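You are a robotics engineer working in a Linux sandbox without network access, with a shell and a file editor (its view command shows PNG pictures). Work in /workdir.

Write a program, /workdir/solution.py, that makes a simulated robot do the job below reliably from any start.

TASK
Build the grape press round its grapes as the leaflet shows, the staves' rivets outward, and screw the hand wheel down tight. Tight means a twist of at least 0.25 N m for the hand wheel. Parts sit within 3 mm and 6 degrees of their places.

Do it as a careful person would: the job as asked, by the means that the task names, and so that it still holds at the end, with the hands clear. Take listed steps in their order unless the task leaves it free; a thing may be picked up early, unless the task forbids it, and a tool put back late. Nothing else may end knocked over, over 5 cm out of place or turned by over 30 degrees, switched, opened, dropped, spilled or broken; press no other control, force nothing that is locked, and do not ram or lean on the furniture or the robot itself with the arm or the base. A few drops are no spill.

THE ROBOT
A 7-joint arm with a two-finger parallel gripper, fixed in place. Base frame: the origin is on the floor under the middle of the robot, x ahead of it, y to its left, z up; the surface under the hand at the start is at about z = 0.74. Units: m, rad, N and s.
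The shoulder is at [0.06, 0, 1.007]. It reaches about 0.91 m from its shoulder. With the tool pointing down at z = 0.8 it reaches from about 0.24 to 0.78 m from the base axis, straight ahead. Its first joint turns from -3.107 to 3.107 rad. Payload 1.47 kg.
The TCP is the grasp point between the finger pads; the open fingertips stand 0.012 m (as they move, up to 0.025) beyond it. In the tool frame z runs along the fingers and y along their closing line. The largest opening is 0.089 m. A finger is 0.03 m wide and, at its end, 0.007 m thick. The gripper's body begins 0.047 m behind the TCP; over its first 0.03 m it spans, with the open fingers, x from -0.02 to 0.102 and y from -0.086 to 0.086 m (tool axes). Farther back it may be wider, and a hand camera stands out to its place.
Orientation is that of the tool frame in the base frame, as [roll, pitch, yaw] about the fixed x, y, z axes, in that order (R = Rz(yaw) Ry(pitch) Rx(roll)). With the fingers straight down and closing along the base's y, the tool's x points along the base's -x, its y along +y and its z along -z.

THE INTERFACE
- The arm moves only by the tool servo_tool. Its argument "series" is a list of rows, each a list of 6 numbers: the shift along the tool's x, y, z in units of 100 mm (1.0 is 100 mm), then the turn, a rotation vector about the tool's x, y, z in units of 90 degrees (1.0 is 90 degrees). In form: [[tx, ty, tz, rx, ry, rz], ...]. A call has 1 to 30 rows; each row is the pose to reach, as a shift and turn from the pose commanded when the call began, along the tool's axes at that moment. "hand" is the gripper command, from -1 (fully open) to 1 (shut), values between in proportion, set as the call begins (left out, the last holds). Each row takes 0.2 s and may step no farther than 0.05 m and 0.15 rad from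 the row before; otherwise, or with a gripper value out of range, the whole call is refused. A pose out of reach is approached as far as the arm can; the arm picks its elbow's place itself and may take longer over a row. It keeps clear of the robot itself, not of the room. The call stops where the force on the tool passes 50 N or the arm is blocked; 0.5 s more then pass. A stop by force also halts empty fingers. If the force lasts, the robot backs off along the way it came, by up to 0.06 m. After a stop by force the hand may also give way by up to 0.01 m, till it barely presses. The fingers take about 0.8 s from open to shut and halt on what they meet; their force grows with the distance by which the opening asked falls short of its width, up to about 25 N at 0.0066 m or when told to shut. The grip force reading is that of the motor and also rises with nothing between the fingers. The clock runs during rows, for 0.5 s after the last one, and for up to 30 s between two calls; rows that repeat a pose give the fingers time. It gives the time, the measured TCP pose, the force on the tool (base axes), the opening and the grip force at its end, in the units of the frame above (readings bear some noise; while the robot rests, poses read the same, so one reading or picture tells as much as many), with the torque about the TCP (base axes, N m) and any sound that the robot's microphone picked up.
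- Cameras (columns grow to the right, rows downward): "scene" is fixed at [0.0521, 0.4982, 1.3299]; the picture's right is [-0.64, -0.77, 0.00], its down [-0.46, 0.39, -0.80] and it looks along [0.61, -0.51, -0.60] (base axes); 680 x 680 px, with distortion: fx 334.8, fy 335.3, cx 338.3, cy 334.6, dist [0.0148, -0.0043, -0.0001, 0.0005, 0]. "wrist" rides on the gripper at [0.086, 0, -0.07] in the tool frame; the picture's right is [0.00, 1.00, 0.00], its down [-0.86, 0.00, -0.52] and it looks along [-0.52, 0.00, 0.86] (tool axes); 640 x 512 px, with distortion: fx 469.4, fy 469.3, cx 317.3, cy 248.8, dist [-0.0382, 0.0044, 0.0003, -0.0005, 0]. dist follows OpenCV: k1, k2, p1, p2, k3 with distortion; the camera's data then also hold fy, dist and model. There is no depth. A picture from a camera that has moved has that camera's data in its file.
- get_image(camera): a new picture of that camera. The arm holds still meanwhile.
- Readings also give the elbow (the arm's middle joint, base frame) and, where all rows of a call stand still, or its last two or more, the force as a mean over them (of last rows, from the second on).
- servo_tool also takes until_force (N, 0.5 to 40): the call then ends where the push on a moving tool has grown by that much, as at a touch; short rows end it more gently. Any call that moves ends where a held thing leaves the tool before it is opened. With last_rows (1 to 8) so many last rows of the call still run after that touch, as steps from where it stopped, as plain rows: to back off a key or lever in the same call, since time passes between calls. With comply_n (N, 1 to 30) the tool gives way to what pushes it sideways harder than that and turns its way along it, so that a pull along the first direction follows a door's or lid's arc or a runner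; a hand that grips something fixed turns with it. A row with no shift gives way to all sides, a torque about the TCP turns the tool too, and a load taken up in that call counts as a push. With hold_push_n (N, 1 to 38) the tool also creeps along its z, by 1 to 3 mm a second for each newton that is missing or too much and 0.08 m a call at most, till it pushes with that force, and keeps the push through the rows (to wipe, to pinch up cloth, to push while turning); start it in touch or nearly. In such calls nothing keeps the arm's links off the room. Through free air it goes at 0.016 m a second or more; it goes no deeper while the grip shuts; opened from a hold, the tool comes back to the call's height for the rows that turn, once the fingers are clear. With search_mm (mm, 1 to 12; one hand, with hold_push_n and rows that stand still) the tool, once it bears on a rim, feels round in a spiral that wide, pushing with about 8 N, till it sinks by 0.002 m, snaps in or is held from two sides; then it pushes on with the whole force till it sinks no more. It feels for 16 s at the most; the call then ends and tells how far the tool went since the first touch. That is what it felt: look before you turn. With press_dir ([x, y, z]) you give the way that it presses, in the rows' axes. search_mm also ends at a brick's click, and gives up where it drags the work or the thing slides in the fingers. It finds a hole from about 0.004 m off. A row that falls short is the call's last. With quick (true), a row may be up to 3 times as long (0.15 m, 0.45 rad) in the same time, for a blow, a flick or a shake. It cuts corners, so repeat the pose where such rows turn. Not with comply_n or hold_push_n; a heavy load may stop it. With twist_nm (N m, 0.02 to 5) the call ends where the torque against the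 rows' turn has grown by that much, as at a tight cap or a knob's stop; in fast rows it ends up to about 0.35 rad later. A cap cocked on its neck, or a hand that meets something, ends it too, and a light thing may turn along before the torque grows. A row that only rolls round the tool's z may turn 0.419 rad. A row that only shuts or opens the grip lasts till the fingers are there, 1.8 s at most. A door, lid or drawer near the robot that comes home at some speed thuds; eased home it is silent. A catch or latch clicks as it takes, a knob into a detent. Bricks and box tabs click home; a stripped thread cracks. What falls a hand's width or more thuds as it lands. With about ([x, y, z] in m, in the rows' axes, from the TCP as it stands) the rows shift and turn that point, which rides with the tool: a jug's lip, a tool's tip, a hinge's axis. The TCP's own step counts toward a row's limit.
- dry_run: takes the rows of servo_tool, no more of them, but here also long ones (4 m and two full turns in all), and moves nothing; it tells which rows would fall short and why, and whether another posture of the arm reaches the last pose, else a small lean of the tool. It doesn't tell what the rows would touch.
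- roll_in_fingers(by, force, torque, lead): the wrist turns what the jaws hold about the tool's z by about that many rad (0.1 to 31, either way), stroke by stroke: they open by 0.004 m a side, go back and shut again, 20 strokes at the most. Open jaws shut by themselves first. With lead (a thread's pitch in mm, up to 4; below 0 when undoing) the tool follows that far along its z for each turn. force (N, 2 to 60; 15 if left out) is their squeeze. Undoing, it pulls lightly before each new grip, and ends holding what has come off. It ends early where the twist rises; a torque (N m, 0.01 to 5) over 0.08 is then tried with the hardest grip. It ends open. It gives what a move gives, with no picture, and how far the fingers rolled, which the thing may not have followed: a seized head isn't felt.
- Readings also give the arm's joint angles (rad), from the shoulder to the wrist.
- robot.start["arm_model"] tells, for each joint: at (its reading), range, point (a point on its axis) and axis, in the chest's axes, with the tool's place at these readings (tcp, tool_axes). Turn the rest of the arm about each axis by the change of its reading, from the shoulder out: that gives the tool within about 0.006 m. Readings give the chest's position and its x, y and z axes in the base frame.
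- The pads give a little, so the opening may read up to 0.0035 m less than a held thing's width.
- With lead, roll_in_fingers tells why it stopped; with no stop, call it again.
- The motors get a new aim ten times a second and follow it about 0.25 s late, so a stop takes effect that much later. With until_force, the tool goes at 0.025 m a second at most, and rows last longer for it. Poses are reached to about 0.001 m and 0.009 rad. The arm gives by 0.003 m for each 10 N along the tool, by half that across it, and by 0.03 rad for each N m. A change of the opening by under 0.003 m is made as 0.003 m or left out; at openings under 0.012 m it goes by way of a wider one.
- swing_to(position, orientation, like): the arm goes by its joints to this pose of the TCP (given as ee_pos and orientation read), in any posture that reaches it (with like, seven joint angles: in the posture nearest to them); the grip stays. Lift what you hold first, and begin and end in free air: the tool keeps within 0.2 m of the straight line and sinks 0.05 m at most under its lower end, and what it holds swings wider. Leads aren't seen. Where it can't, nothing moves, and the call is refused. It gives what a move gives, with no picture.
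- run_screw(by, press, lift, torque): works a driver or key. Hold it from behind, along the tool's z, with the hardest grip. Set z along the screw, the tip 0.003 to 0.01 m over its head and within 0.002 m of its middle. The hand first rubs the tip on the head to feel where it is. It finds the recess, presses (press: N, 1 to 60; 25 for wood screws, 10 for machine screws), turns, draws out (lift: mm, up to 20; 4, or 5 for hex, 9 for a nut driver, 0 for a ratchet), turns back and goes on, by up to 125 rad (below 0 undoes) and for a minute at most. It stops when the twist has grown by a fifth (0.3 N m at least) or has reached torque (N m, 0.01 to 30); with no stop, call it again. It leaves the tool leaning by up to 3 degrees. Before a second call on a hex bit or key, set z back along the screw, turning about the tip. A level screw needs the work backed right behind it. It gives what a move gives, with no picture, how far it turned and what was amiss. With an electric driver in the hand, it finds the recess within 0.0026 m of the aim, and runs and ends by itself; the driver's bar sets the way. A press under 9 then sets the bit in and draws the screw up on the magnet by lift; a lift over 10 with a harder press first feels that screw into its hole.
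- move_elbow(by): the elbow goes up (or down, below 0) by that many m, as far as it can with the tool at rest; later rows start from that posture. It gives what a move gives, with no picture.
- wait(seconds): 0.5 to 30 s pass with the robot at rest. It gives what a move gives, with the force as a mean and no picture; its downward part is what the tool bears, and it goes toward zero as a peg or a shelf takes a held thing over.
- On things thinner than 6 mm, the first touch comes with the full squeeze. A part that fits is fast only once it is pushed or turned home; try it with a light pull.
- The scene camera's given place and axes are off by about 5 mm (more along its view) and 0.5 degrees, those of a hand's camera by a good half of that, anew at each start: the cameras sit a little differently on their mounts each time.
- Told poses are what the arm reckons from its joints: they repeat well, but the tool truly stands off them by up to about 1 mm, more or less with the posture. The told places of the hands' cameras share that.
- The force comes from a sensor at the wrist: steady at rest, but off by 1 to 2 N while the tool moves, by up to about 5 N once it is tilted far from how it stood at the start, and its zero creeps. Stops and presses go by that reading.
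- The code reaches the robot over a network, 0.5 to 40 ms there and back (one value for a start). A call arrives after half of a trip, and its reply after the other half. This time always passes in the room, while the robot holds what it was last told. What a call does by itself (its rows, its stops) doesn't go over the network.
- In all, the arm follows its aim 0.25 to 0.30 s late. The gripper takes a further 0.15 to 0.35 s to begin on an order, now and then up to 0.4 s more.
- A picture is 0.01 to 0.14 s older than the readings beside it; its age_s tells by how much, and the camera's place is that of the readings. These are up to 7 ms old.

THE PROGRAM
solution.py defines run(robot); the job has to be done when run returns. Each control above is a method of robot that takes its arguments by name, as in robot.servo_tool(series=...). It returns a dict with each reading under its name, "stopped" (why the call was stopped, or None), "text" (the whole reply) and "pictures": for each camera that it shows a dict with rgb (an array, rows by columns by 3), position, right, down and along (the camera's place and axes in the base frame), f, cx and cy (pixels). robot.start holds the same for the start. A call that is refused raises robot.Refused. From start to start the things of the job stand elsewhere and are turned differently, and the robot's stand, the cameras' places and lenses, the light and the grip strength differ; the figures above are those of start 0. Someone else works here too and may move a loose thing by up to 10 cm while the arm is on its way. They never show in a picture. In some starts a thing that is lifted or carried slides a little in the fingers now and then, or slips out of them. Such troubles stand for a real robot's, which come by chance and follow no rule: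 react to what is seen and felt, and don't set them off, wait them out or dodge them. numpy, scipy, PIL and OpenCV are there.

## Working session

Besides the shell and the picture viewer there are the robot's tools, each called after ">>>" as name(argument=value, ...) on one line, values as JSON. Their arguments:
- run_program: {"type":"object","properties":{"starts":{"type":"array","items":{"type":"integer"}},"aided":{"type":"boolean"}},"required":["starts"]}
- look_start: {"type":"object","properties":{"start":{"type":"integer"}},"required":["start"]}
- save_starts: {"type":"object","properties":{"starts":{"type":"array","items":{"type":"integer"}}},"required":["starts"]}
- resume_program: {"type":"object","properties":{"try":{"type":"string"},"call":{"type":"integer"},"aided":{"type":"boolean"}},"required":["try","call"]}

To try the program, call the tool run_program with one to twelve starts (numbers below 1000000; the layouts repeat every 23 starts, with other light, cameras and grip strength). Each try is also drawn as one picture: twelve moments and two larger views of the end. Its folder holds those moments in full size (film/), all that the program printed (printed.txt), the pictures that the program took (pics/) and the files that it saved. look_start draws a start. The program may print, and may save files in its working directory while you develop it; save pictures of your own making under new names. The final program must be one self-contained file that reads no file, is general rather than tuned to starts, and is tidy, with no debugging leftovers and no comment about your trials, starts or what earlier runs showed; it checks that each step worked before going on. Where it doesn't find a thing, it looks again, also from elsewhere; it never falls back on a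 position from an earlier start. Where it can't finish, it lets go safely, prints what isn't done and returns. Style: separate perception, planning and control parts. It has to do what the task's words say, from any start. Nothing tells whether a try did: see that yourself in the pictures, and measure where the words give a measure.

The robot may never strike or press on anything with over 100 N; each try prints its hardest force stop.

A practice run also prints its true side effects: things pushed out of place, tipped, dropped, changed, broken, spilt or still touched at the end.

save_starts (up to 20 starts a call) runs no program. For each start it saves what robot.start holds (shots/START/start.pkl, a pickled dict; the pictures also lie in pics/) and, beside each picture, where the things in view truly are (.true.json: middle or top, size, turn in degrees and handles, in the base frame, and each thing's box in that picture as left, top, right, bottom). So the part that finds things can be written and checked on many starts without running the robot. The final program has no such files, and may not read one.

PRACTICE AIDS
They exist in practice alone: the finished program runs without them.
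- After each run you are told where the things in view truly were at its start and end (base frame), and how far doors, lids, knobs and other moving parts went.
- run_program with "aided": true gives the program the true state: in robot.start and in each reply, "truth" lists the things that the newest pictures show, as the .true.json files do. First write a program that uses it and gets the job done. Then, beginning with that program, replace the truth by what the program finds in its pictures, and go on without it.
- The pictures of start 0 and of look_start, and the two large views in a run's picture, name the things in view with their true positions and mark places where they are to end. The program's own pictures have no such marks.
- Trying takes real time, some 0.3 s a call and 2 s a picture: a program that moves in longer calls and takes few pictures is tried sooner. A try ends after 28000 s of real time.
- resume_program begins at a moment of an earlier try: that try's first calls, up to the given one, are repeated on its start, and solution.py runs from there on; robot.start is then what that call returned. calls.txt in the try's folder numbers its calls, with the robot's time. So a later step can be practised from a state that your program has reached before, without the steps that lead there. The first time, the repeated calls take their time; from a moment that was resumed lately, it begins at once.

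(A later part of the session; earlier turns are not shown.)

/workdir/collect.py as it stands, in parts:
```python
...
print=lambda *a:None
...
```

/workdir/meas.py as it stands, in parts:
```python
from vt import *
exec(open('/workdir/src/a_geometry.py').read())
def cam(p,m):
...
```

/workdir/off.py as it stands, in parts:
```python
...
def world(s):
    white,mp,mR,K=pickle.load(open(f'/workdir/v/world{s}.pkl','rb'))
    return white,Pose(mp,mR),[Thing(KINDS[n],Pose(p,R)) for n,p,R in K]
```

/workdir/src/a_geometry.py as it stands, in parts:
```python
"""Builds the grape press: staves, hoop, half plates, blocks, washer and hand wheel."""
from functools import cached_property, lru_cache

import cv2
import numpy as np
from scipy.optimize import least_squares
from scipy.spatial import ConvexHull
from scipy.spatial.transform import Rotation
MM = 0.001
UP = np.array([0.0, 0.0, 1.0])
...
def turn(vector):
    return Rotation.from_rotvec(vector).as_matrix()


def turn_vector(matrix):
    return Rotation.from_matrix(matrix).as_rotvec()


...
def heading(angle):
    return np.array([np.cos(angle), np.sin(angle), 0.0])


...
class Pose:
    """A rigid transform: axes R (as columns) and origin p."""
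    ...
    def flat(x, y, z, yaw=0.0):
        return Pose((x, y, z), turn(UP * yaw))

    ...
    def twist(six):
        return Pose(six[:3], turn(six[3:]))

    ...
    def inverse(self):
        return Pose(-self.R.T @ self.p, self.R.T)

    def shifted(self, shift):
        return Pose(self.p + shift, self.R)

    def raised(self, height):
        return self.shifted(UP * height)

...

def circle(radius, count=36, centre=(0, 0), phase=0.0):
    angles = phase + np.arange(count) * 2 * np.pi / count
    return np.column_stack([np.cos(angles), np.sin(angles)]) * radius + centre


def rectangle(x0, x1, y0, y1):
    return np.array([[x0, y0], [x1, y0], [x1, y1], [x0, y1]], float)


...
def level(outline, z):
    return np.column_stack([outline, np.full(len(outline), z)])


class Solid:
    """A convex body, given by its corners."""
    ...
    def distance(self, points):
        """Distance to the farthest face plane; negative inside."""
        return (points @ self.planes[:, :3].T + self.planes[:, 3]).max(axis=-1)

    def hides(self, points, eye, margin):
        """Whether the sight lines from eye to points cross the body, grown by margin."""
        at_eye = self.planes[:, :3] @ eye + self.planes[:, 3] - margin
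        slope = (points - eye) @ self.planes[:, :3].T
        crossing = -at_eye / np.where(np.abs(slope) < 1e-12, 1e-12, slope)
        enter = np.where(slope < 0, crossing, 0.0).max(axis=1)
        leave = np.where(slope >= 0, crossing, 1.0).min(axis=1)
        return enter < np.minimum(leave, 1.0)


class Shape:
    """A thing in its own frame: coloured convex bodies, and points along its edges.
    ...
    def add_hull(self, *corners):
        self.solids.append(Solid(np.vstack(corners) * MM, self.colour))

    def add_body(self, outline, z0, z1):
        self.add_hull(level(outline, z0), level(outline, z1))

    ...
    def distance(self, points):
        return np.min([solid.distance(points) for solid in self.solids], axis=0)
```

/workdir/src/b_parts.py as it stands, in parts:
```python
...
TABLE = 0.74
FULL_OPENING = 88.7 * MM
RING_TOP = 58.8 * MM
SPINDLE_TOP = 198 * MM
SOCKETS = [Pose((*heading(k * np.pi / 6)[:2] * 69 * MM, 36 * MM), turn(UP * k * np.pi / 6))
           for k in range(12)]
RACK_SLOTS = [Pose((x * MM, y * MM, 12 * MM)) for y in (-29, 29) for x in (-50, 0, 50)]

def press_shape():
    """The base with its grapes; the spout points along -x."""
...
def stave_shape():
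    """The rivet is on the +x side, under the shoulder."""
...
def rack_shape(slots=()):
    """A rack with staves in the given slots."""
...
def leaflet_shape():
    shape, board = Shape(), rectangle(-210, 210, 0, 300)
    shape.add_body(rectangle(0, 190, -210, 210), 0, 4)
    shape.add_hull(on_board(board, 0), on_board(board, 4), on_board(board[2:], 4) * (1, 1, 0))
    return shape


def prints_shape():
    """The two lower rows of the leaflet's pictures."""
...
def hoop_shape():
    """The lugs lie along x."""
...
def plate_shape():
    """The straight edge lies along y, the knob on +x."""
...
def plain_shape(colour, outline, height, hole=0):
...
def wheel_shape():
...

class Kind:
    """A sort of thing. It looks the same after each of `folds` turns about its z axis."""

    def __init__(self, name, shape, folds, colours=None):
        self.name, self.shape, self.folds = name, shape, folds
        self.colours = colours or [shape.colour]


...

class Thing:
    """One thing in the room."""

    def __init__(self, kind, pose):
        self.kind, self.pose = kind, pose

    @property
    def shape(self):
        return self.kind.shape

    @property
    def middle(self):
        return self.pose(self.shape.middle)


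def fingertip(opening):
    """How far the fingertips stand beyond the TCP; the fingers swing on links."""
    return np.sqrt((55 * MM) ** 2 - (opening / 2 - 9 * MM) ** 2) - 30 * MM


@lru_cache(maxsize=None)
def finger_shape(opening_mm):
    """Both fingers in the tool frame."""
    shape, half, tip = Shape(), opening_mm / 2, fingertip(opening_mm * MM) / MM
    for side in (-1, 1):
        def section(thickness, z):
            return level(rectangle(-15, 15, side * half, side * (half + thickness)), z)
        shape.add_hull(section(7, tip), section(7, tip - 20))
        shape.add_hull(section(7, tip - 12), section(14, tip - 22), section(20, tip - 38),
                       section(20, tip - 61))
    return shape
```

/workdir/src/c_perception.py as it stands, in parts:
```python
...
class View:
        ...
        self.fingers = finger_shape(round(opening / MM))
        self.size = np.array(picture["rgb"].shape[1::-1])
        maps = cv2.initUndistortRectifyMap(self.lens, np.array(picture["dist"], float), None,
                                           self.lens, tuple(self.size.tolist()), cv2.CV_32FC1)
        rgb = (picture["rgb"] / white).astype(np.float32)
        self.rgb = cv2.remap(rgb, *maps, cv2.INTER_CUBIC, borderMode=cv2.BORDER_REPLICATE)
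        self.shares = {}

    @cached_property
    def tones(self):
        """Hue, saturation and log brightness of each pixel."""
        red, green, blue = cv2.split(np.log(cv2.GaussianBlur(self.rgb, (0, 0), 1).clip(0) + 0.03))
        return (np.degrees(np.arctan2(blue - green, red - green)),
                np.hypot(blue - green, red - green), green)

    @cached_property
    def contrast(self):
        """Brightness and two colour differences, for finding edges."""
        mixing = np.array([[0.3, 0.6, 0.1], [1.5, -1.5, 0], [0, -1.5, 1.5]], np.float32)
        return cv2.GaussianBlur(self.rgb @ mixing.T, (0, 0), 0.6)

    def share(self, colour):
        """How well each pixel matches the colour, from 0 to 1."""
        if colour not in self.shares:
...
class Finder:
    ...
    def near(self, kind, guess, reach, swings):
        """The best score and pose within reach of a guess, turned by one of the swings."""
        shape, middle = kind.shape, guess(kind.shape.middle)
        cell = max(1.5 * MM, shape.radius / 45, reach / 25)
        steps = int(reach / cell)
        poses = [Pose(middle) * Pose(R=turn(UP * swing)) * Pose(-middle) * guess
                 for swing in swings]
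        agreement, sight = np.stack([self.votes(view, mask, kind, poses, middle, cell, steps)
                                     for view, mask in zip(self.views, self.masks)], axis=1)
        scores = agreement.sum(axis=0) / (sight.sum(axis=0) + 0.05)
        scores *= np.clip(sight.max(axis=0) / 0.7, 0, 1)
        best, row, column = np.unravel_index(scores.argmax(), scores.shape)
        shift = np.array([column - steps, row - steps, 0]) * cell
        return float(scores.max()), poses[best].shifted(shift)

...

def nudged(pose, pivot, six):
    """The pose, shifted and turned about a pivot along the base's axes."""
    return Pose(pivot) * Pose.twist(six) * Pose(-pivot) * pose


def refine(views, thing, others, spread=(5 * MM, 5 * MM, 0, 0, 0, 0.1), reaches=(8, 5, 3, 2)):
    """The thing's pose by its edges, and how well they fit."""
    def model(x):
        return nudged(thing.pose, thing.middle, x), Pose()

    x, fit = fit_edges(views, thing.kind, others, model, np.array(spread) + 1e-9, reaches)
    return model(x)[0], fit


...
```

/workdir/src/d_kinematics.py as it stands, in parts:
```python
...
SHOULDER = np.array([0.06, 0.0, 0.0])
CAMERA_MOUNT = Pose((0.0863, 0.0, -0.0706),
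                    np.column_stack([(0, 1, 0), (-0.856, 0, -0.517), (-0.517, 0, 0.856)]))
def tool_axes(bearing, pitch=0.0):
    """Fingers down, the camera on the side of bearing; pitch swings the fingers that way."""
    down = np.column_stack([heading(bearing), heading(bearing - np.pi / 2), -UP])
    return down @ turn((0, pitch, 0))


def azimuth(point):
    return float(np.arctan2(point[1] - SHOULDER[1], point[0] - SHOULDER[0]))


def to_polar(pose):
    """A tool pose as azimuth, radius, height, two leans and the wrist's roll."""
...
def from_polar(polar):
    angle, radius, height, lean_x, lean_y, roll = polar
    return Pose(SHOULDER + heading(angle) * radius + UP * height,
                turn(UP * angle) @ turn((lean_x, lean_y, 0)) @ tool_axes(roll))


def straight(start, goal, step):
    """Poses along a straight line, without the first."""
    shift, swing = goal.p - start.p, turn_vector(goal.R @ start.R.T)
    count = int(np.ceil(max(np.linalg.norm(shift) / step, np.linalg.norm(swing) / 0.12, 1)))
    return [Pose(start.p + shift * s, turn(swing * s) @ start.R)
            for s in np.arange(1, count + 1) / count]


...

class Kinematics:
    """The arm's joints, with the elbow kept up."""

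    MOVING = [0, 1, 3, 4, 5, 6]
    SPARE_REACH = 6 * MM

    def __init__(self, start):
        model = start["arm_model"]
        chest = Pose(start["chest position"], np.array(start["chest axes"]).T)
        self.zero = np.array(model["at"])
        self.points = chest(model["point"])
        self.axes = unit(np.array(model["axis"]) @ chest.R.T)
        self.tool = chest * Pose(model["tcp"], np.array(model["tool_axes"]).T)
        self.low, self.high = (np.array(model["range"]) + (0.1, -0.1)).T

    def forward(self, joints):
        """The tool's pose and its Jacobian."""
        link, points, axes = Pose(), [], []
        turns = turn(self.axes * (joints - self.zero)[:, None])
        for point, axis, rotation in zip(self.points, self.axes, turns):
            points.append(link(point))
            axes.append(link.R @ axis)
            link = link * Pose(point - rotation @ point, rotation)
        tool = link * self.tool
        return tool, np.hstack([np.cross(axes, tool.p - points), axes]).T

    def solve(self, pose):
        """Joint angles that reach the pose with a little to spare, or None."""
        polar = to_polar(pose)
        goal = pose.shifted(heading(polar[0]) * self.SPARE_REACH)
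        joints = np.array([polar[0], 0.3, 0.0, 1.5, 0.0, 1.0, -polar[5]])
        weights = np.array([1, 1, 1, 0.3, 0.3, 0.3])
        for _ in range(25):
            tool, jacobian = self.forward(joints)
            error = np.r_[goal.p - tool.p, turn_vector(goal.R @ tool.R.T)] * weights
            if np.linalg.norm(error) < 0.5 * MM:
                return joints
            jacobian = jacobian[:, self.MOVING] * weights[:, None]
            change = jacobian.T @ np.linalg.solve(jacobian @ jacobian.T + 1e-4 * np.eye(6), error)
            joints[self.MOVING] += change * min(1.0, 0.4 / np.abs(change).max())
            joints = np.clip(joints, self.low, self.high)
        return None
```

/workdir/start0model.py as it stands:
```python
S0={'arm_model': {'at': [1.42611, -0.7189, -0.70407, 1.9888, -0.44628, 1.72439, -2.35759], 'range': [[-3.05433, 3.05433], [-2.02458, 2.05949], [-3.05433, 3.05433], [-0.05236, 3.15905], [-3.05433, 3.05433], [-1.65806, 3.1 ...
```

View /workdir/v/a.png

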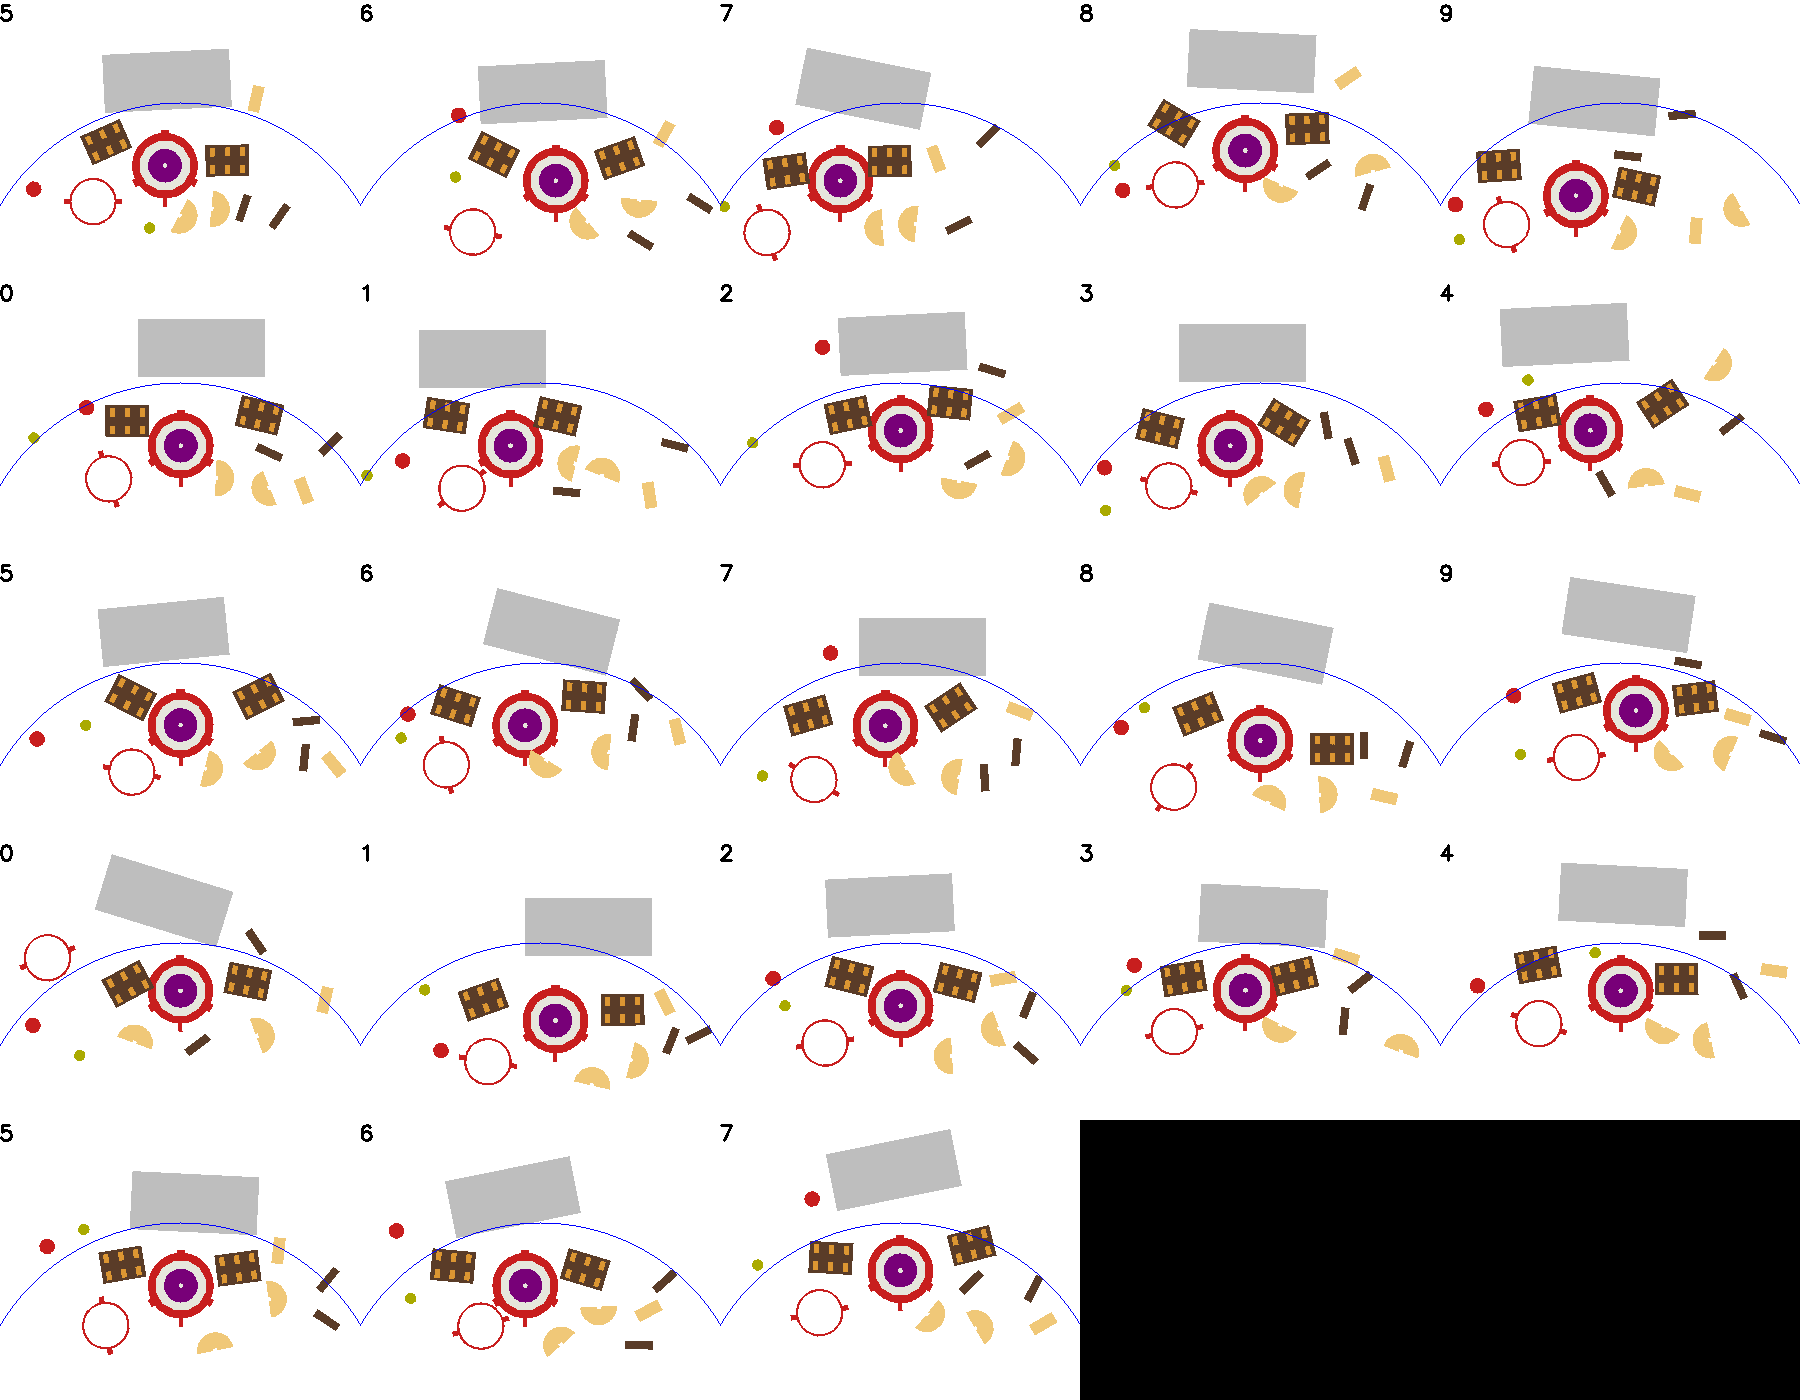

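```bash
cd /workdir; python3 - <<'E'
s=open('src/a_geometry.py').read()
s=s.replace('''from functools import cached_property, lru_cache
''','''from dataclasses import dataclass, replace
from functools import cached_property, lru_cache
from itertools import islice, product
''').replace('from scipy.optimize import least_squares\n','')
s=s.replace('''    def hides(self, points, eye, margin):
        return np.any(''','''    @lru_cache(maxsize=None)
    def surface(self, spacing):
        """Points all over the bodies' faces."""
        points = []
        for solid in self.solids:
            for a, b, c in solid.corners[ConvexHull(solid.corners).simplices]:
                count = int(np.linalg.norm([b - a, c - b, a - c], axis=1).max() / spacing) + 1
                u, v = np.array(np.triu_indices(count + 1))[..., None] / count
                points.append(a + u * (b - a) + (1 - v) * (c - a))
        points = np.vstack(points)
        _, first = np.unique(np.round(points / spacing), axis=0, return_index=True)
        return np.vstack([self.corners, points[first]])

    def hides(self, points, eye, margin):
        return np.any(''')
s=s.replace('''    @cached_property
    def middle(self):
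        return (self.corners.min(axis=0) + self.corners.max(axis=0)) / 2
''','''    @cached_property
    def middle(self):
        return (self.corners.min(axis=0) + self.corners.max(axis=0)) / 2

    @cached_property
    def half_size(self):
        return np.ptp(self.corners, axis=0) / 2
''')
s=s.replace('''def circle(''','''def nudged(pose, pivot, six):
    """The pose, shifted and turned about a pivot along the axes of the outer frame."""
    return Pose(pivot) * Pose.twist(six) * Pose(-pivot) * pose


def circle(''',1)
open('src/a_geometry.py','w').write(s)

s=open('src/c_perception.py').read()
i=s.index('def nudged');j=s.index('def refine')
s=s[:i]+s[j:]
s=s.replace('''        poses = [Pose(middle) * Pose(R=turn(UP * swing)) * Pose(-middle) * guess
                 for swing in swings]
''','''        poses = [nudged(guess, middle, (0, 0, 0, 0, 0, swing)) for swing in swings]
''')
open('src/c_perception.py','w').write(s)

s=open('src/b_parts.py').read()
i=s.index('class Kind:');j=s.index('class Thing:')
s=s[:i]+'''class Pinch:
    """Where the pads can take a part (millimetres): their lowest point and their closing line.

    It serves while the part's axis `up` points upward."""

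    def __init__(self, point, closing, width, up=UP, cost=0.0, skews=(0,)):
        self.pose = Pose(np.array(point) * MM, np.column_stack([np.cross(closing, up), closing, up]))
        self.width, self.cost, self.skews = width * MM, cost, skews


def round_pinches(point, width, cost=0.0):
    return [Pinch(point, heading(k * np.pi / 12), width, cost=cost) for k in range(12)]


class Kind:
    """A sort of thing. It looks the same after each of `folds` turns about its z axis."""

    def __init__(self, name, shape, folds, pinches=(), colours=None):
        self.name, self.shape, self.folds, self.pinches = name, shape, folds, pinches
        self.colours = colours or [shape.colour]


X, Y = np.eye(3)[:2]
SKEWS = (0, 0.35, -0.35, 0.7, -0.7)       # a block turns to the pads as they close

PRESS = Kind("press", press_shape(), 1, colours=["red", "purple"])
LEAFLET = Kind("leaflet", leaflet_shape(), 1)
PRINTS = Kind("leaflet's pictures", prints_shape(), 1)
RACK = Kind("rack", rack_shape(), 2)
STAVE = Kind("stave", stave_shape(), 1,
             [Pinch((-2.25, 0, 85), X, 9.5), Pinch((-2.25, 0, 91), X, 9.5, cost=0.6)])
HOOP = Kind("hoop", hoop_shape(), 2,
            [Pinch(heading(angle) * 74.7 + UP * 2.5, heading(angle), 5.5)
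             for angle in np.radians([*range(30, 151, 15), *range(210, 331, 15)])])
PLATE = Kind("half plate", plate_shape(), 1,
             round_pinches((32, 0, 19), 16) + round_pinches((32, 0, 24), 16, cost=0.5))
BLOCK = Kind("dark block", plain_shape("dark wood", rectangle(-44, 44, -12, 12), 24), 2,
             [Pinch((0, 0, 4), Y, 24, skews=SKEWS)]
             + [Pinch((x, 0, 12), Y, 24, cost=0.5) for x in (-25, 25)])
BRIDGE = Kind("cross block", plain_shape("pale wood", rectangle(-42, 42, -18, 18), 22, 7.5), 2,
              [Pinch((0, 0, 4), Y, 36, skews=SKEWS)]
              + [Pinch((x, 0, 4), Y, 36, cost=1.0) for x in (-20, 20)])
WASHER = Kind("washer", plain_shape("brass", circle(17.2, 32), 15, 6.8), 24,
              round_pinches((0, 0, 3), 34))
WHEEL = Kind("hand wheel", wheel_shape(), 6, round_pinches((0, 0, 3), 52))


@lru_cache(maxsize=None)
def stocked_rack(slots):
    return Kind("rack", rack_shape(slots), 1, colours=["dark wood", "oak"])


@dataclass
class Step:
    """A step of the leaflet: parts of one kind and their places in the press's frame."""
    kind: Kind
    places: list
    entry: float = 0.0        # height over its place at which the part meets what guides it
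    drop: float = 0.0         # how far it may sink by itself once it is let go
    lean: float = 1.0         # how far the tool may lean as it sets the part


def on_axis(z, yaw=0.0, x=0):
    return Pose.flat(x * MM, 0, z * MM, yaw)


STEPS = [
    Step(STAVE, SOCKETS, entry=23 * MM, drop=12 * MM),
    Step(HOOP, [on_axis(116, np.pi / 2)], entry=30 * MM, drop=30 * MM, lean=0.25),
    Step(PLATE, [on_axis(105.5, side * np.pi / 2) for side in (1, -1)], entry=41 * MM),
    Step(BLOCK, [on_axis(121.5, np.pi / 2, x) for x in (25, -25)], drop=12 * MM, lean=0.05),
    Step(BRIDGE, [on_axis(145.5)], entry=52.5 * MM, lean=0.55),
    Step(WASHER, [on_axis(167.5)], entry=30.5 * MM, lean=0.55),
    Step(WHEEL, [on_axis(182.5)], entry=15.5 * MM, lean=0.01),
]


'''+s[j:]
s=s.replace('''RING_TOP = 58.8 * MM
SPINDLE_TOP = 198 * MM
''','').replace('RACK_SLOTS = [Pose((x * MM, y * MM, 12 * MM)) for y in (-29, 29) for x in (-50, 0, 50)]','RACK_SLOTS = tuple(Pose((x * MM, y * MM, 12 * MM)) for y in (-29, 29) for x in (-50, 0, 50))')
s=s.replace('''    """One thing in the room."""

    def __init__(self, kind, pose):
        self.kind, self.pose = kind, pose
''','''    """One thing in the room. A stave in its rack knows the rack and its slot there."""

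    def __init__(self, kind, pose, rack=None, slot=None):
        self.kind, self.pose, self.rack, self.slot = kind, pose, rack, slot
        self.built_in = False
''')
s+='''

@lru_cache(maxsize=None)
def gripper_points(opening_mm):
    """Points all over the fingers, their links, the body and the camera, in the tool frame."""
    body, half, tip = Shape(), opening_mm / 2, fingertip(opening_mm * MM) / MM
    for side in (-1, 1):
        body.add_hull(level(rectangle(-15, 15, side * half, side * (half + 20)), tip - 38),
                      level(rectangle(-18, 18, side * half, side * (half + 42)), tip - 61),
                      level(rectangle(-18, 18, side * 10, side * (half + 42)), -77))
    body.add_body(rectangle(-20, 20, -45, 45), -77, -47)
    body.add_body(rectangle(20, 102, -25, 25), -100, -47)
    body.add_body(rectangle(-42, 42, -55, 55), -150, -77)
    return np.vstack([finger_shape(opening_mm).surface(3 * MM), body.surface(8 * MM)])
'''
open('src/b_parts.py','w').write(s)

s=open('src/d_kinematics.py').read()
i=s.index('def straight');j=s.index('class Kinematics')
s=s[:i]+'''def shares(rows, eased):
    """How much of a way is done after each row; eased, it starts and ends gently."""
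    count = int(np.ceil(max(rows * (1.5 if eased else 1), 1)))
    done = np.arange(1, count + 1) / count
    return done * done * (3 - 2 * done) if eased else done


def straight(start, goal, step, eased=False):
    """Poses along a straight line, without the first."""
    shift, swing = goal.p - start.p, turn_vector(goal.R @ start.R.T)
    rows = max(np.linalg.norm(shift) / step, np.linalg.norm(swing) / 0.13)
    return [Pose(start.p + shift * s, turn(swing * s) @ start.R) for s in shares(rows, eased)]


def arc(start, goal, step, eased=False):
    """Poses round the robot's axis, so that the wrist never rolls through its stop."""
    first, last = to_polar(start), to_polar(goal)
    change = last - first
    length = np.linalg.norm(change[:3] * (max(first[1], last[1]), 1, 1))
    swing = abs(change[0] + change[5]) + np.linalg.norm(change[3:5]) * (1 + abs(change[0]))
    return [from_polar(first + change * s)
            for s in shares(max(length / step, swing / 0.135), eased)]


def lean_of(tool):
    return float(np.arccos(np.clip(-tool.R[2, 2], -1, 1)))


def roll_of(tool):
    return abs(to_polar(tool)[5])


'''+s[j:]
s=s.replace('''        """The tool's pose and its Jacobian."""''','''        """The tool's pose, and a point on each joint's axis with that axis."""''')
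s=s.replace('''        tool = link * self.tool
        return tool, np.hstack([np.cross(axes, tool.p - points), axes]).T
''','''        return link * self.tool, np.array(points), np.array(axes)

    def links(self, joints):
        """Middles of balls that fill the wrist and the forearm."""
        tool, points, axes = self.forward(joints)
        wrist = tool([(0, 0, -0.17), (0, 0, -0.21), (0, 0, -0.25)])
        return np.vstack([wrist, points[5] - np.outer(np.arange(0, 0.3, 0.04), axes[4])])
''').replace('''            tool, jacobian = self.forward(joints)
''','''            tool, points, axes = self.forward(joints)
''').replace('''            jacobian = jacobian[:, self.MOVING] * weights[:, None]
''','''            jacobian = (np.hstack([np.cross(axes, tool.p - points), axes])[self.MOVING] * weights).T
''').replace('''        polar = to_polar(pose)
        goal''','''        polar = to_polar(pose)
        if abs(polar[5]) > self.LARGEST_ROLL:
            return None
        goal''').replace('''    SPARE_REACH = 6 * MM
''','''    SPARE_REACH = 6 * MM
    LARGEST_ROLL = 2.65
    LINK_RADIUS = 65 * MM
''')
open('src/d_kinematics.py','w').write(s)
E
cat > src/e_planning.py <<'E'


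# ======================================================================================
# Planning: grips, places and paths
# ======================================================================================

class Room:
    """What is known to stand on the table."""

    def __init__(self):
        self.things = []
        self.press = None
        self.table = None             # a patch of the table on which things were seen to stand

    def add(self, kind, pose, **details):
        self.things.append(Thing(kind, pose, **details))
        return self.things[-1]

    def without(self, *left_out):
        return [thing for thing in self.things if thing not in left_out]

    def loose(self, kind):
        return [thing for thing in self.things if thing.kind is kind and not thing.built_in]

    def staves_in(self, rack):
        return [thing for thing in self.things if thing.rack is rack]

    def mark_table(self):
        corners = np.vstack([thing.pose(thing.shape.corners)[:, :2] for thing in self.things])
        self.table = Solid(np.vstack([level(corners, 0), level(corners, 2)]))

    def clearance(self, points, limit, ignored=()):
        """How far the points are from the nearest thing, up to limit."""
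        low, high = points.min(axis=0), points.max(axis=0)
        for thing in self.without(*ignored):
            shape, middle = thing.shape, thing.middle
            if np.linalg.norm(middle - np.clip(middle, low, high)) < shape.radius + limit:
                local = thing.pose.inverse()(points)
                near = local[np.all(np.abs(local - shape.middle) < shape.half_size + limit, axis=1)]
                if len(near):
                    limit = min(limit, shape.distance(near).min())
        return limit


@dataclass(eq=False)
class Grip:
    """A way to take a thing."""
    thing: Thing
    width: float
    hold: Pose                # the tool in the thing's frame
    tool: Pose = None         # the tool as it takes the thing
    opening: float = 0.0      # of the fingers as they come down
    cost: float = 0.0
    escape: np.ndarray = None     # sideways shift that frees the thing before it is lifted

    @property
    def release(self):
        return max(self.width + 8 * MM, 15 * MM)

    def load(self):
        """Points on the thing, in the tool frame."""
        return self.hold.inverse()(self.thing.shape.surface(4 * MM))


@dataclass(eq=False)
class Move:
    """A grip and where it takes the thing: to a place in the press, or aside onto the table."""
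    grip: Grip
    goal: Pose
    place: Pose = None
    drop: float = 0.0

    @property
    def tool(self):
        return (self.goal * self.grip.hold).raised(self.drop)


def leaning_hold(pitch, width):
    """The tool in a pinch's frame, leaning about the closing line, its lowest part at the origin."""
    axes = tool_axes(0, pitch)
    tip = np.array([np.cos(pitch) * np.clip(pitch, -0.8, 0.8), 0, abs(np.sin(pitch))]) * 15 * MM
    return Pose(tip - axes[:, 2] * fingertip(width), axes)


class Planner:
    PITCHES = (0, 0.12, -0.12, 0.24, -0.24, 0.38, -0.38, 0.52, 0.66, 0.8, 0.92)
    LIFT = 40 * MM
    PATH_MARGIN = 10 * MM

    def __init__(self, kinematics, room):
        self.kinematics, self.room = kinematics, room

    def reaches(self, tool):
        """Whether the arm gets there with its wrist and forearm clear."""
        joints, radius = self.kinematics.solve(tool), self.kinematics.LINK_RADIUS
        if joints is None:
            return False
        balls = self.kinematics.links(joints)
        return balls[:, 2].min() > TABLE + radius and self.room.clearance(balls, radius) >= radius

    def clear(self, points, tools, margin, ignored=()):
        """Whether points that ride with the tool keep off the things at all these poses."""
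        return all(self.room.clearance(tool(points), margin, ignored) >= margin for tool in tools)

    def gripper_fits(self, tool, grip, opening, margin):
        """Whether the gripper can come straight down to the pose and work its fingers there."""
        shut, wide = (gripper_points(round(width / MM)) for width in (grip.width, opening))
        column = [tool.raised(height * MM) for height in (0, 10, 25, 45, 70, 100)]
        return (tool(shut)[:, 2].min() > TABLE + 0.5 * MM
                and self.clear(shut, column[:1], margin, [grip.thing])
                and self.clear(wide, column, margin, [grip.thing]))

    # ---- taking a thing

    def grips(self, thing):
        """All ways to take the thing as it lies, whether they can be done or not."""
        found = []
        for pinch in thing.kind.pinches:
            frame = thing.pose * pinch.pose
            if frame.R[2, 2] < 0.85:
                continue
            for side, pitch, skew in product((0, np.pi), self.PITCHES, pinch.skews):
                hold = pinch.pose * Pose.flat(0, 0, 0, side) * leaning_hold(pitch, pinch.width)
                tool = nudged(thing.pose, frame.p, (0, 0, 0, 0, 0, skew)) * hold
                opening = (pinch.width + 30 * MM * abs(np.sin(skew))) / np.cos(skew) + 18 * MM
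                cost = pinch.cost + max(2 * pitch, -4 * pitch) + 3 * abs(skew) + roll_of(tool) ** 2 / 8
                if opening < FULL_OPENING:
                    found.append(Grip(thing, pinch.width, hold, tool, opening, cost))
        return sorted(found, key=lambda grip: grip.cost)

    def can_take(self, grip, margin):
        """Whether the grip can be done; finds the shift that frees a thing under an overhang."""
        if not (self.gripper_fits(grip.tool, grip, grip.opening, margin)
                and self.reaches(grip.tool) and self.reaches(grip.tool.raised(self.LIFT))):
            return False
        ignored = [grip.thing, grip.thing.rack]
        carried = np.vstack([grip.load(), gripper_points(round(grip.width / MM))])
        shifts = [np.zeros(3)] + [heading(k * np.pi / 6) * length * MM
                                  for length in (12, 24, 40, 60) for k in range(12)]
        for shift in shifts:
            low = grip.tool.raised(2 * MM)
            slide = [low.shifted(shift * s) for s in (0.25, 0.5, 0.75)]
            rise = [low.shifted(shift).raised(height * MM) for height in range(0, 60, 8)]
            if (self.clear(carried, rise, min(margin, 3 * MM), ignored)
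                    and self.clear(carried, slide, 0.0, ignored) and self.reaches(rise[3])):
                grip.escape = shift
                return True
        return False

    # ---- setting it down

    def can_set(self, move, largest_drop=0.0, margin=1.5 * MM):
        """Whether the move can end as planned; finds the least drop that lets the fingers open."""
        for move.drop in np.arange(0, largest_drop + 0.5 * MM, MM):
            if self.gripper_fits(move.tool, move.grip, move.grip.release, margin):
                return self.reaches(move.tool) and self.reaches(move.tool.raised(2 * self.LIFT))
        return False

    def moves_into(self, grips, step, places):
        """All moves of these grips to the places in the press, the cheapest first."""
        found = []
        for grip, place, fold in product(grips, places, range(step.kind.folds)):
            spin = Pose.flat(0, 0, 0, fold * 2 * np.pi / step.kind.folds)
            move = Move(grip, self.room.press.pose * place * spin, place)
            if lean_of(move.tool) <= step.lean:
                found.append((grip.cost + roll_of(move.tool) ** 2 / 8, move))
        return [move for _, move in sorted(found, key=lambda pair: pair[0])]

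    def direct_move(self, thing, step, places, margin):
        takes = lru_cache(maxsize=None)(lambda grip: self.can_take(grip, margin))
        for move in self.moves_into(self.grips(thing), step, places):
            if takes(move.grip) and self.can_set(move, step.drop):
                return move
        return None

    def free_spots(self, thing):
        """Free places on the table within easy reach, the roomy and near ones first."""
        size, found = np.linalg.norm(thing.shape.half_size[:2]), []
        for angle, radius in product(np.arange(-1.1, 1.1, 0.05), np.arange(0.36, 0.66, 0.03)):
            spot = SHOULDER + heading(angle) * radius + UP * TABLE
            column = spot + np.outer([4, 14, 30, 45, 100], UP) * MM
            room = self.room.clearance(column, size + 60 * MM, [thing]) - size
            if room > 5 * MM and self.room.table.distance(spot) < -size / 2 - 10 * MM:
                found.append((np.linalg.norm(spot - thing.middle) / 8 - room, spot))
        return [spot for _, spot in sorted(found, key=lambda pair: pair[0])]

    def moves_aside(self, grip, spots):
        """Moves that set the gripped thing upright on the table."""
        middle = grip.thing.shape.middle * (1, 1, 0)
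        for spot in spots:
            moves = [Move(grip, Pose.flat(*spot, yaw) * Pose(-middle))
                     for yaw in np.arange(12) * np.pi / 6]
            for move in sorted(moves, key=lambda move: roll_of(move.tool)):
                if (self.clear(grip.load(), [move.tool], 5 * MM, [grip.thing])
                        and self.can_set(move, margin=5 * MM)):
                    yield move

    def staging_move(self, thing, step, places, margin):
        """A move to a spot on the table from where the thing can go straight to its place."""
        spots, was = self.free_spots(thing)[:40:4], thing.pose
        grips = (grip for grip in self.grips(thing) if self.can_take(grip, margin))
        for grip in islice(grips, 4):
            for move in islice(self.moves_aside(grip, spots), 12):
                thing.pose = move.goal
                onward = self.direct_move(thing, step, places, 3 * MM)
                thing.pose = was
                if onward:
                    return move
        return None

    def next_move(self, thing, step, places):
        for margin, plan in product((4 * MM, 1.5 * MM), (self.direct_move, self.staging_move)):
            move = plan(thing, step, places, margin)
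            if move:
                return move
        return None

    # ---- getting there

    def lifted(self, tool, height):
        """The pose at that height, drawn in toward the robot as far as its reach needs."""
        for inward in np.arange(0, 0.13, 0.015):
            pose = Pose((*tool.p[:2], height), tool.R).shifted(-heading(azimuth(tool.p)) * inward)
            if self.kinematics.solve(pose) is not None:
                return pose
        return None

    def route(self, start, goal, points, ignored=()):
        """The two corners of the lowest clear path up, over and down, or None."""
        ends = [min(self.room.clearance(end(points), 2 * MM, ignored), 2 * MM) for end in (start, goal)]
        for height in np.arange(max(start.p[2], goal.p[2]), 1.25, 0.015):
            first = start if height - start.p[2] < MM else self.lifted(start, height)
            last = goal if height - goal.p[2] < MM else self.lifted(goal, height)
            if first is None or last is None:
                return None
            over = arc(first, last, 12 * MM)
            if (self.clear(points, over, self.PATH_MARGIN, ignored)
                    and self.clear(points, straight(start, first, 12 * MM), ends[0] - MM, ignored)
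                    and self.clear(points, straight(last, goal, 12 * MM), ends[1] - MM, ignored)
                    and all(self.reaches(pose) for pose in over[2:-1:4])):
                return first, last
        return None

    def hover(self, tool, points, least, ignored=()):
        """The lowest pose, at least so far over this one, that is free all round and above."""
        for height in np.arange(least, 0.2, 5 * MM):
            column = [tool.raised(height + extra * MM) for extra in (0, 20, 40, 60)]
            if self.clear(points, column, self.PATH_MARGIN, ignored):
                return self.lifted(tool, tool.p[2] + height)
        return None

    def viewpoint(self, target, distance, roll=0.0, pitch=0.5):
        """A pose that aims the camera at the target, as near to that roll and pitch as can be."""
        for share, extra in product((1, 0.6, 0.3, 0), (0, 0.2, -0.2, 0.4, -0.4)):
            tool = Pose(R=tool_axes(azimuth(target) + roll * share, pitch + extra))
            camera = tool * CAMERA_MOUNT
            tool = tool.shifted(target - camera((0, 0, distance)))
            if self.reaches(tool) and self.clear(gripper_points(89), [tool], 15 * MM):
                return tool
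        return None
E
cat > t_plan.py <<'E'
from off import *
import sys
exec(compile(open('/workdir/src/e_planning.py').read(),'e_planning','exec'))
from start0model import S0
kin=Kinematics(S0)
def room_of(s):
    white,m,known=world(s);room=Room()
    for k in known:
        if k.kind.name=='full rack':
            r=room.add(RACK,k.pose)
            for sl in RACK_SLOTS: room.add(STAVE,k.pose*sl,rack=r,slot=sl)
        else: room.things.append(k)
    room.press=room.things[0];room.mark_table();return room
if __name__=='__main__':
  for s in map(int,sys.argv[1:]):
    room=room_of(s);pl=Planner(kin,room);t0=time.time();out=f'{s}:';at=Pose((.5,0,1.1),tool_axes(0))
    for step in STEPS:
        places=list(step.places);out+=' '+step.kind.name[:5]
        while places:
            th=min(room.loose(step.kind),key=lambda t:np.linalg.norm((t.middle-SHOULDER)[:2]));t=time.time()
            mv=pl.next_move(th,step,places)
            if mv is None: out+=' FAIL';break
            g=mv.grip;tag=''
            if lean_of(g.tool)>0.01: tag+=f'p{lean_of(g.tool):.2f}'
            if g.opening-g.width>0.019: tag+='skew'
            if g.escape.any(): tag+=f'esc{np.linalg.norm(g.escape)*1e3:.0f}'
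            if mv.drop: tag+=f'd{mv.drop*1e3:.0f}'
            if mv.place is None: tag+='ASIDE'
            pts=gripper_points(round(g.opening/MM));h=pl.hover(g.tool,pts,0.06)
            if h is None or pl.route(at,h,pts) is None: tag+='NOROUTE1'
            pts=np.vstack([g.load(),gripper_points(round(g.width/MM))]);h=pl.hover(mv.tool,pts,0.02,[th])
            if h is None or pl.route(g.tool.shifted(g.escape).raised(.04),h,pts,[th]) is None: tag+='NOROUTE2'
            at=h or at;th.pose=mv.goal;th.rack=None
            if mv.place is not None: places.remove(mv.place);th.built_in=True
            if time.time()-t>5: tag+=f'({time.time()-t:.0f}s)'
            out+=' '+tag if tag else '.'
    print(out,f'{time.time()-t0:.0f}s',flush=True)
E
sed -i "s/^KINDS=.*/KINDS={k.name:k for k in list(globals().values()) if isinstance(k,Kind)};FULL_RACK=KINDS['full rack']=Kind('full rack',rack_shape(RACK_SLOTS),1,colours=['dark wood','oak'])/" off.py
export OMP_NUM_THREADS=1 OPENBLAS_NUM_THREADS=1; (timeout 550 python3 t_plan.py $(seq 25 36) > v/o1.txt 2>&1 &  timeout 550 python3 t_plan.py $(seq 37 47) > v/o2.txt 2>&1; wait); cat v/o1.txt v/o2.txt
```

```text
25: stave............ hoop d30 half .. dark  FAIL cross p0.24 washe. hand . 193s
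26: stave............ hoop d30 half  p0.12 p0.12 dark  FAIL cross p0.12 washe. hand . 181s
27: stave.. esc12......... hoop d30 half . p0.12 dark  FAIL cross. washe. hand  p0.12ASIDE. 174s
37: stave............ hoop d30 half  esc24 p0.12 dark  FAIL cross. washe. hand  p0.24ASIDE. 188s
38: stave............ hoop d30 half .. dark  FAIL cross. washe. hand . 180s
39: stave............ hoop d30 half  p0.12. dark  FAIL cross. washe. hand . 172s
```

```bash
cd /workdir; python3 - <<'E'
s=open('src/b_parts.py').read()
s=s.replace('for x in (-25, 25)])','for x in (-23.5, 23.5)])').replace('entry=30 * MM, drop=30 * MM','entry=30 * MM, drop=33 * MM').replace('for x in (25, -25)], drop=12 * MM','for x in (25, -25)], drop=15 * MM')
s+='''

@lru_cache(maxsize=500)
def bounds(shape, pose):
    """The lower and upper corners of an upright box round the shape."""
    corners = pose(shape.corners)
    return corners.min(axis=0), corners.max(axis=0)
'''
open('src/b_parts.py','w').write(s)
s=open('src/e_planning.py').read()
s=s.replace('self.width + 8 * MM','self.width + 6 * MM')
i=s.index('        low, high = points.min(axis=0)');j=s.index('@dataclass(eq=False)\nclass Grip')
s=s[:i]+'''        things = self.without(*ignored)
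        boxes = np.array([bounds(thing.shape, thing.pose) for thing in things]) + [[-limit], [limit]]
        rows = np.ascontiguousarray(points.T)
        met = np.all((boxes[:, 0] < rows.max(axis=1)) & (boxes[:, 1] > rows.min(axis=1)), axis=1)
        for k in np.flatnonzero(met):
            near = points[np.all((rows > boxes[k, 0, :, None]) & (rows < boxes[k, 1, :, None]), axis=0)]
            if len(near):
                limit = min(limit, things[k].shape.distance(things[k].pose.inverse()(near)).min())
        return limit


'''+s[j:]
open('src/e_planning.py','w').write(s)
s=open('src/a_geometry.py').read()
s=s.replace('''        return (points @ self.planes[:, :3].T + self.planes[:, 3]).max(axis=-1)''','''        return (self.planes[:, :3] @ np.atleast_2d(points).T + self.planes[:, 3:]).max(axis=0)''')
open('src/a_geometry.py','w').write(s)
E
export OMP_NUM_THREADS=1 OPENBLAS_NUM_THREADS=1; (timeout 550 python3 t_plan.py $(seq 25 36) > v/o1.txt 2>&1 &  timeout 550 python3 t_plan.py $(seq 37 47) > v/o2.txt 2>&1; wait); cat v/o1.txt v/o2.txt
```

```text
25: stave............ hoop d30 half .. dark  FAIL cross p0.24 washe. hand . 51s
26: stave............ hoop d30 half  p0.12 p0.12 dark  FAIL cross p0.12 washe. hand . 52s
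27: stave.. esc12......... hoop d30 half . p0.12 dark  FAIL cross. washe. hand  p0.12ASIDE. 53s
28: stave......... p0.12 p0.12 p0.38d11 hoop d30 half  p0.12. dark  FAIL cross p0.66skewASIDE. washe. hand . 50s
29: stave............ hoop d30 half  p0.12 p0.12 dark  FAIL cross. washe. hand . 51s
30: stave............ hoop d30 half . p0.12 dark  FAIL cross. washe. hand . 54s
31: stave........... p0.12 hoop d30 half  p0.12. dark  FAIL cross. washe. hand . 55s
32: stave............ hoop d30 half  p0.12. dark  FAIL cross. washe. hand  FAIL 57s
33: stave............ hoop d30 half  p0.12. dark  FAIL cross. washe. hand . 59s
34: stave............ hoop d30 half . p0.52ASIDE. dark  FAIL cross. washe p0.24 hand  p0.24ASIDE. 65s
37: stave............ hoop d30 half  esc24 p0.12 dark  FAIL cross. washe. hand  p0.24ASIDE. 51s
38: stave............ hoop d30 half .. dark  FAIL cross. washe. hand . 51s
39: stave............ hoop d30 half  p0.12. dark  FAIL cross. washe. hand . 51s
40: stave.. esc12......... hoop d30 half .. dark  FAIL cross. washe. hand . 50s
41: stave............ hoop d30 half .. dark  FAIL cross. washe. hand . 52s
42: stave............ hoop d30 half . p0.12 dark  FAIL cross. washe. hand  p0.12ASIDE. 54s
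43: stave............ hoop d30 half  p0.12esc12. dark  FAIL cross. washe. hand  p0.24ASIDE. 54s
44: stave.......... p0.12 p0.12 hoop d30 half  p0.12 p0.12 dark  FAIL cross p0.52skew washe. hand  p0.12ASIDE. 55s
45: stave............ hoop d30 half .. dark  FAIL cross. washe p0.24 hand  p0.24ASIDE. 58s
46: stave............ hoop d30 half . p0.12 dark  FAIL cross. washe. hand  p0.52ASIDE. 60s
```

```bash
cd /workdir; python3 - <<'E'
from t_plan import *
room=room_of(32);pl=Planner(kin,room)
for step in STEPS[:3]:
    for th,p in zip(room.loose(step.kind),step.places): th.pose=room.press.pose*p;th.built_in=True;th.rack=None
th=room.loose(BLOCK)[0];step=STEPS[3]
mv=[m for m in pl.moves_into(pl.grips(th),step,step.places) if abs(m.grip.hold.p[0])>0.01][0]
for d in (0,8,10,11,12,14,16):
  for w in (24,30):
    P=gripper_points(w);tool=mv.tool.raised(d*MM);o=[]
    for t in room.things:
        D=t.shape.distance(t.pose.inverse()(tool(P)))
        if D.min()<0.003: o.append((t.kind.name,round(D.min()*1e3,1),(P[D.argmin()]*1e3).round()))
    print(d,w,o)
th=room.loose(WHEEL)[0];print(fmt(th.pose),fmt(room.things[1].pose))
for g in pl.grips(th):
    if kin.solve(g.tool) is not None: print(round(lean_of(g.tool),2),round(to_polar(g.tool)[5],2),pl.gripper_fits(g.tool,g,g.opening,.0015),pl.reaches(g.tool),pl.reaches(g.tool.raised(.04)),(kin.links(kin.solve(g.tool))[:,2].min()-TABLE).round(3),room.clearance(kin.links(kin.solve(g.tool)),.1))
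E
```

```text
0 24 [('press', np.float64(0.2), array([-18., -22., -36.])), ('half plate', np.float64(-1.8), array([  8., -19.,  19.]))]
0 30 [('press', np.float64(1.0), array([-16., -25., -25.])), ('stave', np.float64(1.3), array([15., 23., 11.])), ('half plate', np.float64(-4.3), array([ 10., -22.,  22.]))]
8 24 [('press', np.float64(0.7), array([-18., -22., -32.])), ('half plate', np.float64(0.2), array([ 10., -17.,  25.]))]
8 30 [('press', np.float64(1.0), array([-16., -25., -25.])), ('stave', np.float64(2.0), array([15., 22., 25.])), ('half plate', np.float64(-0.8), array([  4., -20.,  25.]))]
10 24 [('press', np.float64(1.7), array([-16., -22., -25.])), ('half plate', np.float64(1.0), array([  7., -17.,  25.]))]
10 30 [('press', np.float64(1.0), array([-16., -25., -25.])), ('stave', np.float64(2.0), array([15., 22., 25.])), ('half plate', np.float64(1.2), array([ 15., -22.,  25.]))]
11 24 [('press', np.float64(1.7), array([-16., -22., -25.])), ('half plate', np.float64(2.0), array([ 15., -19.,  25.]))]
11 30 [('press', np.float64(1.0), array([-16., -25., -25.])), ('stave', np.float64(2.0), array([15., 22., 25.])), ('half plate', np.float64(2.2), array([ 15., -22.,  25.]))]
12 24 [('press', np.float64(1.7), array([-16., -22., -25.])), ('half plate', np.float64(3.0), array([ 15., -19.,  25.]))]
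12 30 [('press', np.float64(1.0), array([-16., -25., -25.])), ('stave', np.float64(2.0), array([15., 22., 25.]))]
14 24 [('press', np.float64(1.7), array([-16., -22., -25.]))]
14 30 [('press', np.float64(1.0), array([-16., -25., -25.])), ('stave', np.float64(2.0), array([15., 22., 25.]))]
16 24 [('press', np.float64(1.7), array([-16., -22., -25.]))]
16 30 [('press', np.float64(1.2), array([-16., -25., -25.]))]
(877.6,260.0,-0.0,15.7) (794.3,-11.9,-0.0,2.9)
0.8 -0.03 False True True 0.147 0.07216203812149388
0.8 0.23 False True True 0.148 0.07300262056069665
0.8 -0.3 False True True 0.148 0.08494849973631963
0.92 -0.03 False False False 0.123 0.05072162619724532
0.92 0.23 False True True 0.131 0.08278170529889325
0.92 -0.3 False True True 0.131 0.07131680387622788
0.92 0.5 False False True 0.131 0.05336931467949696
```

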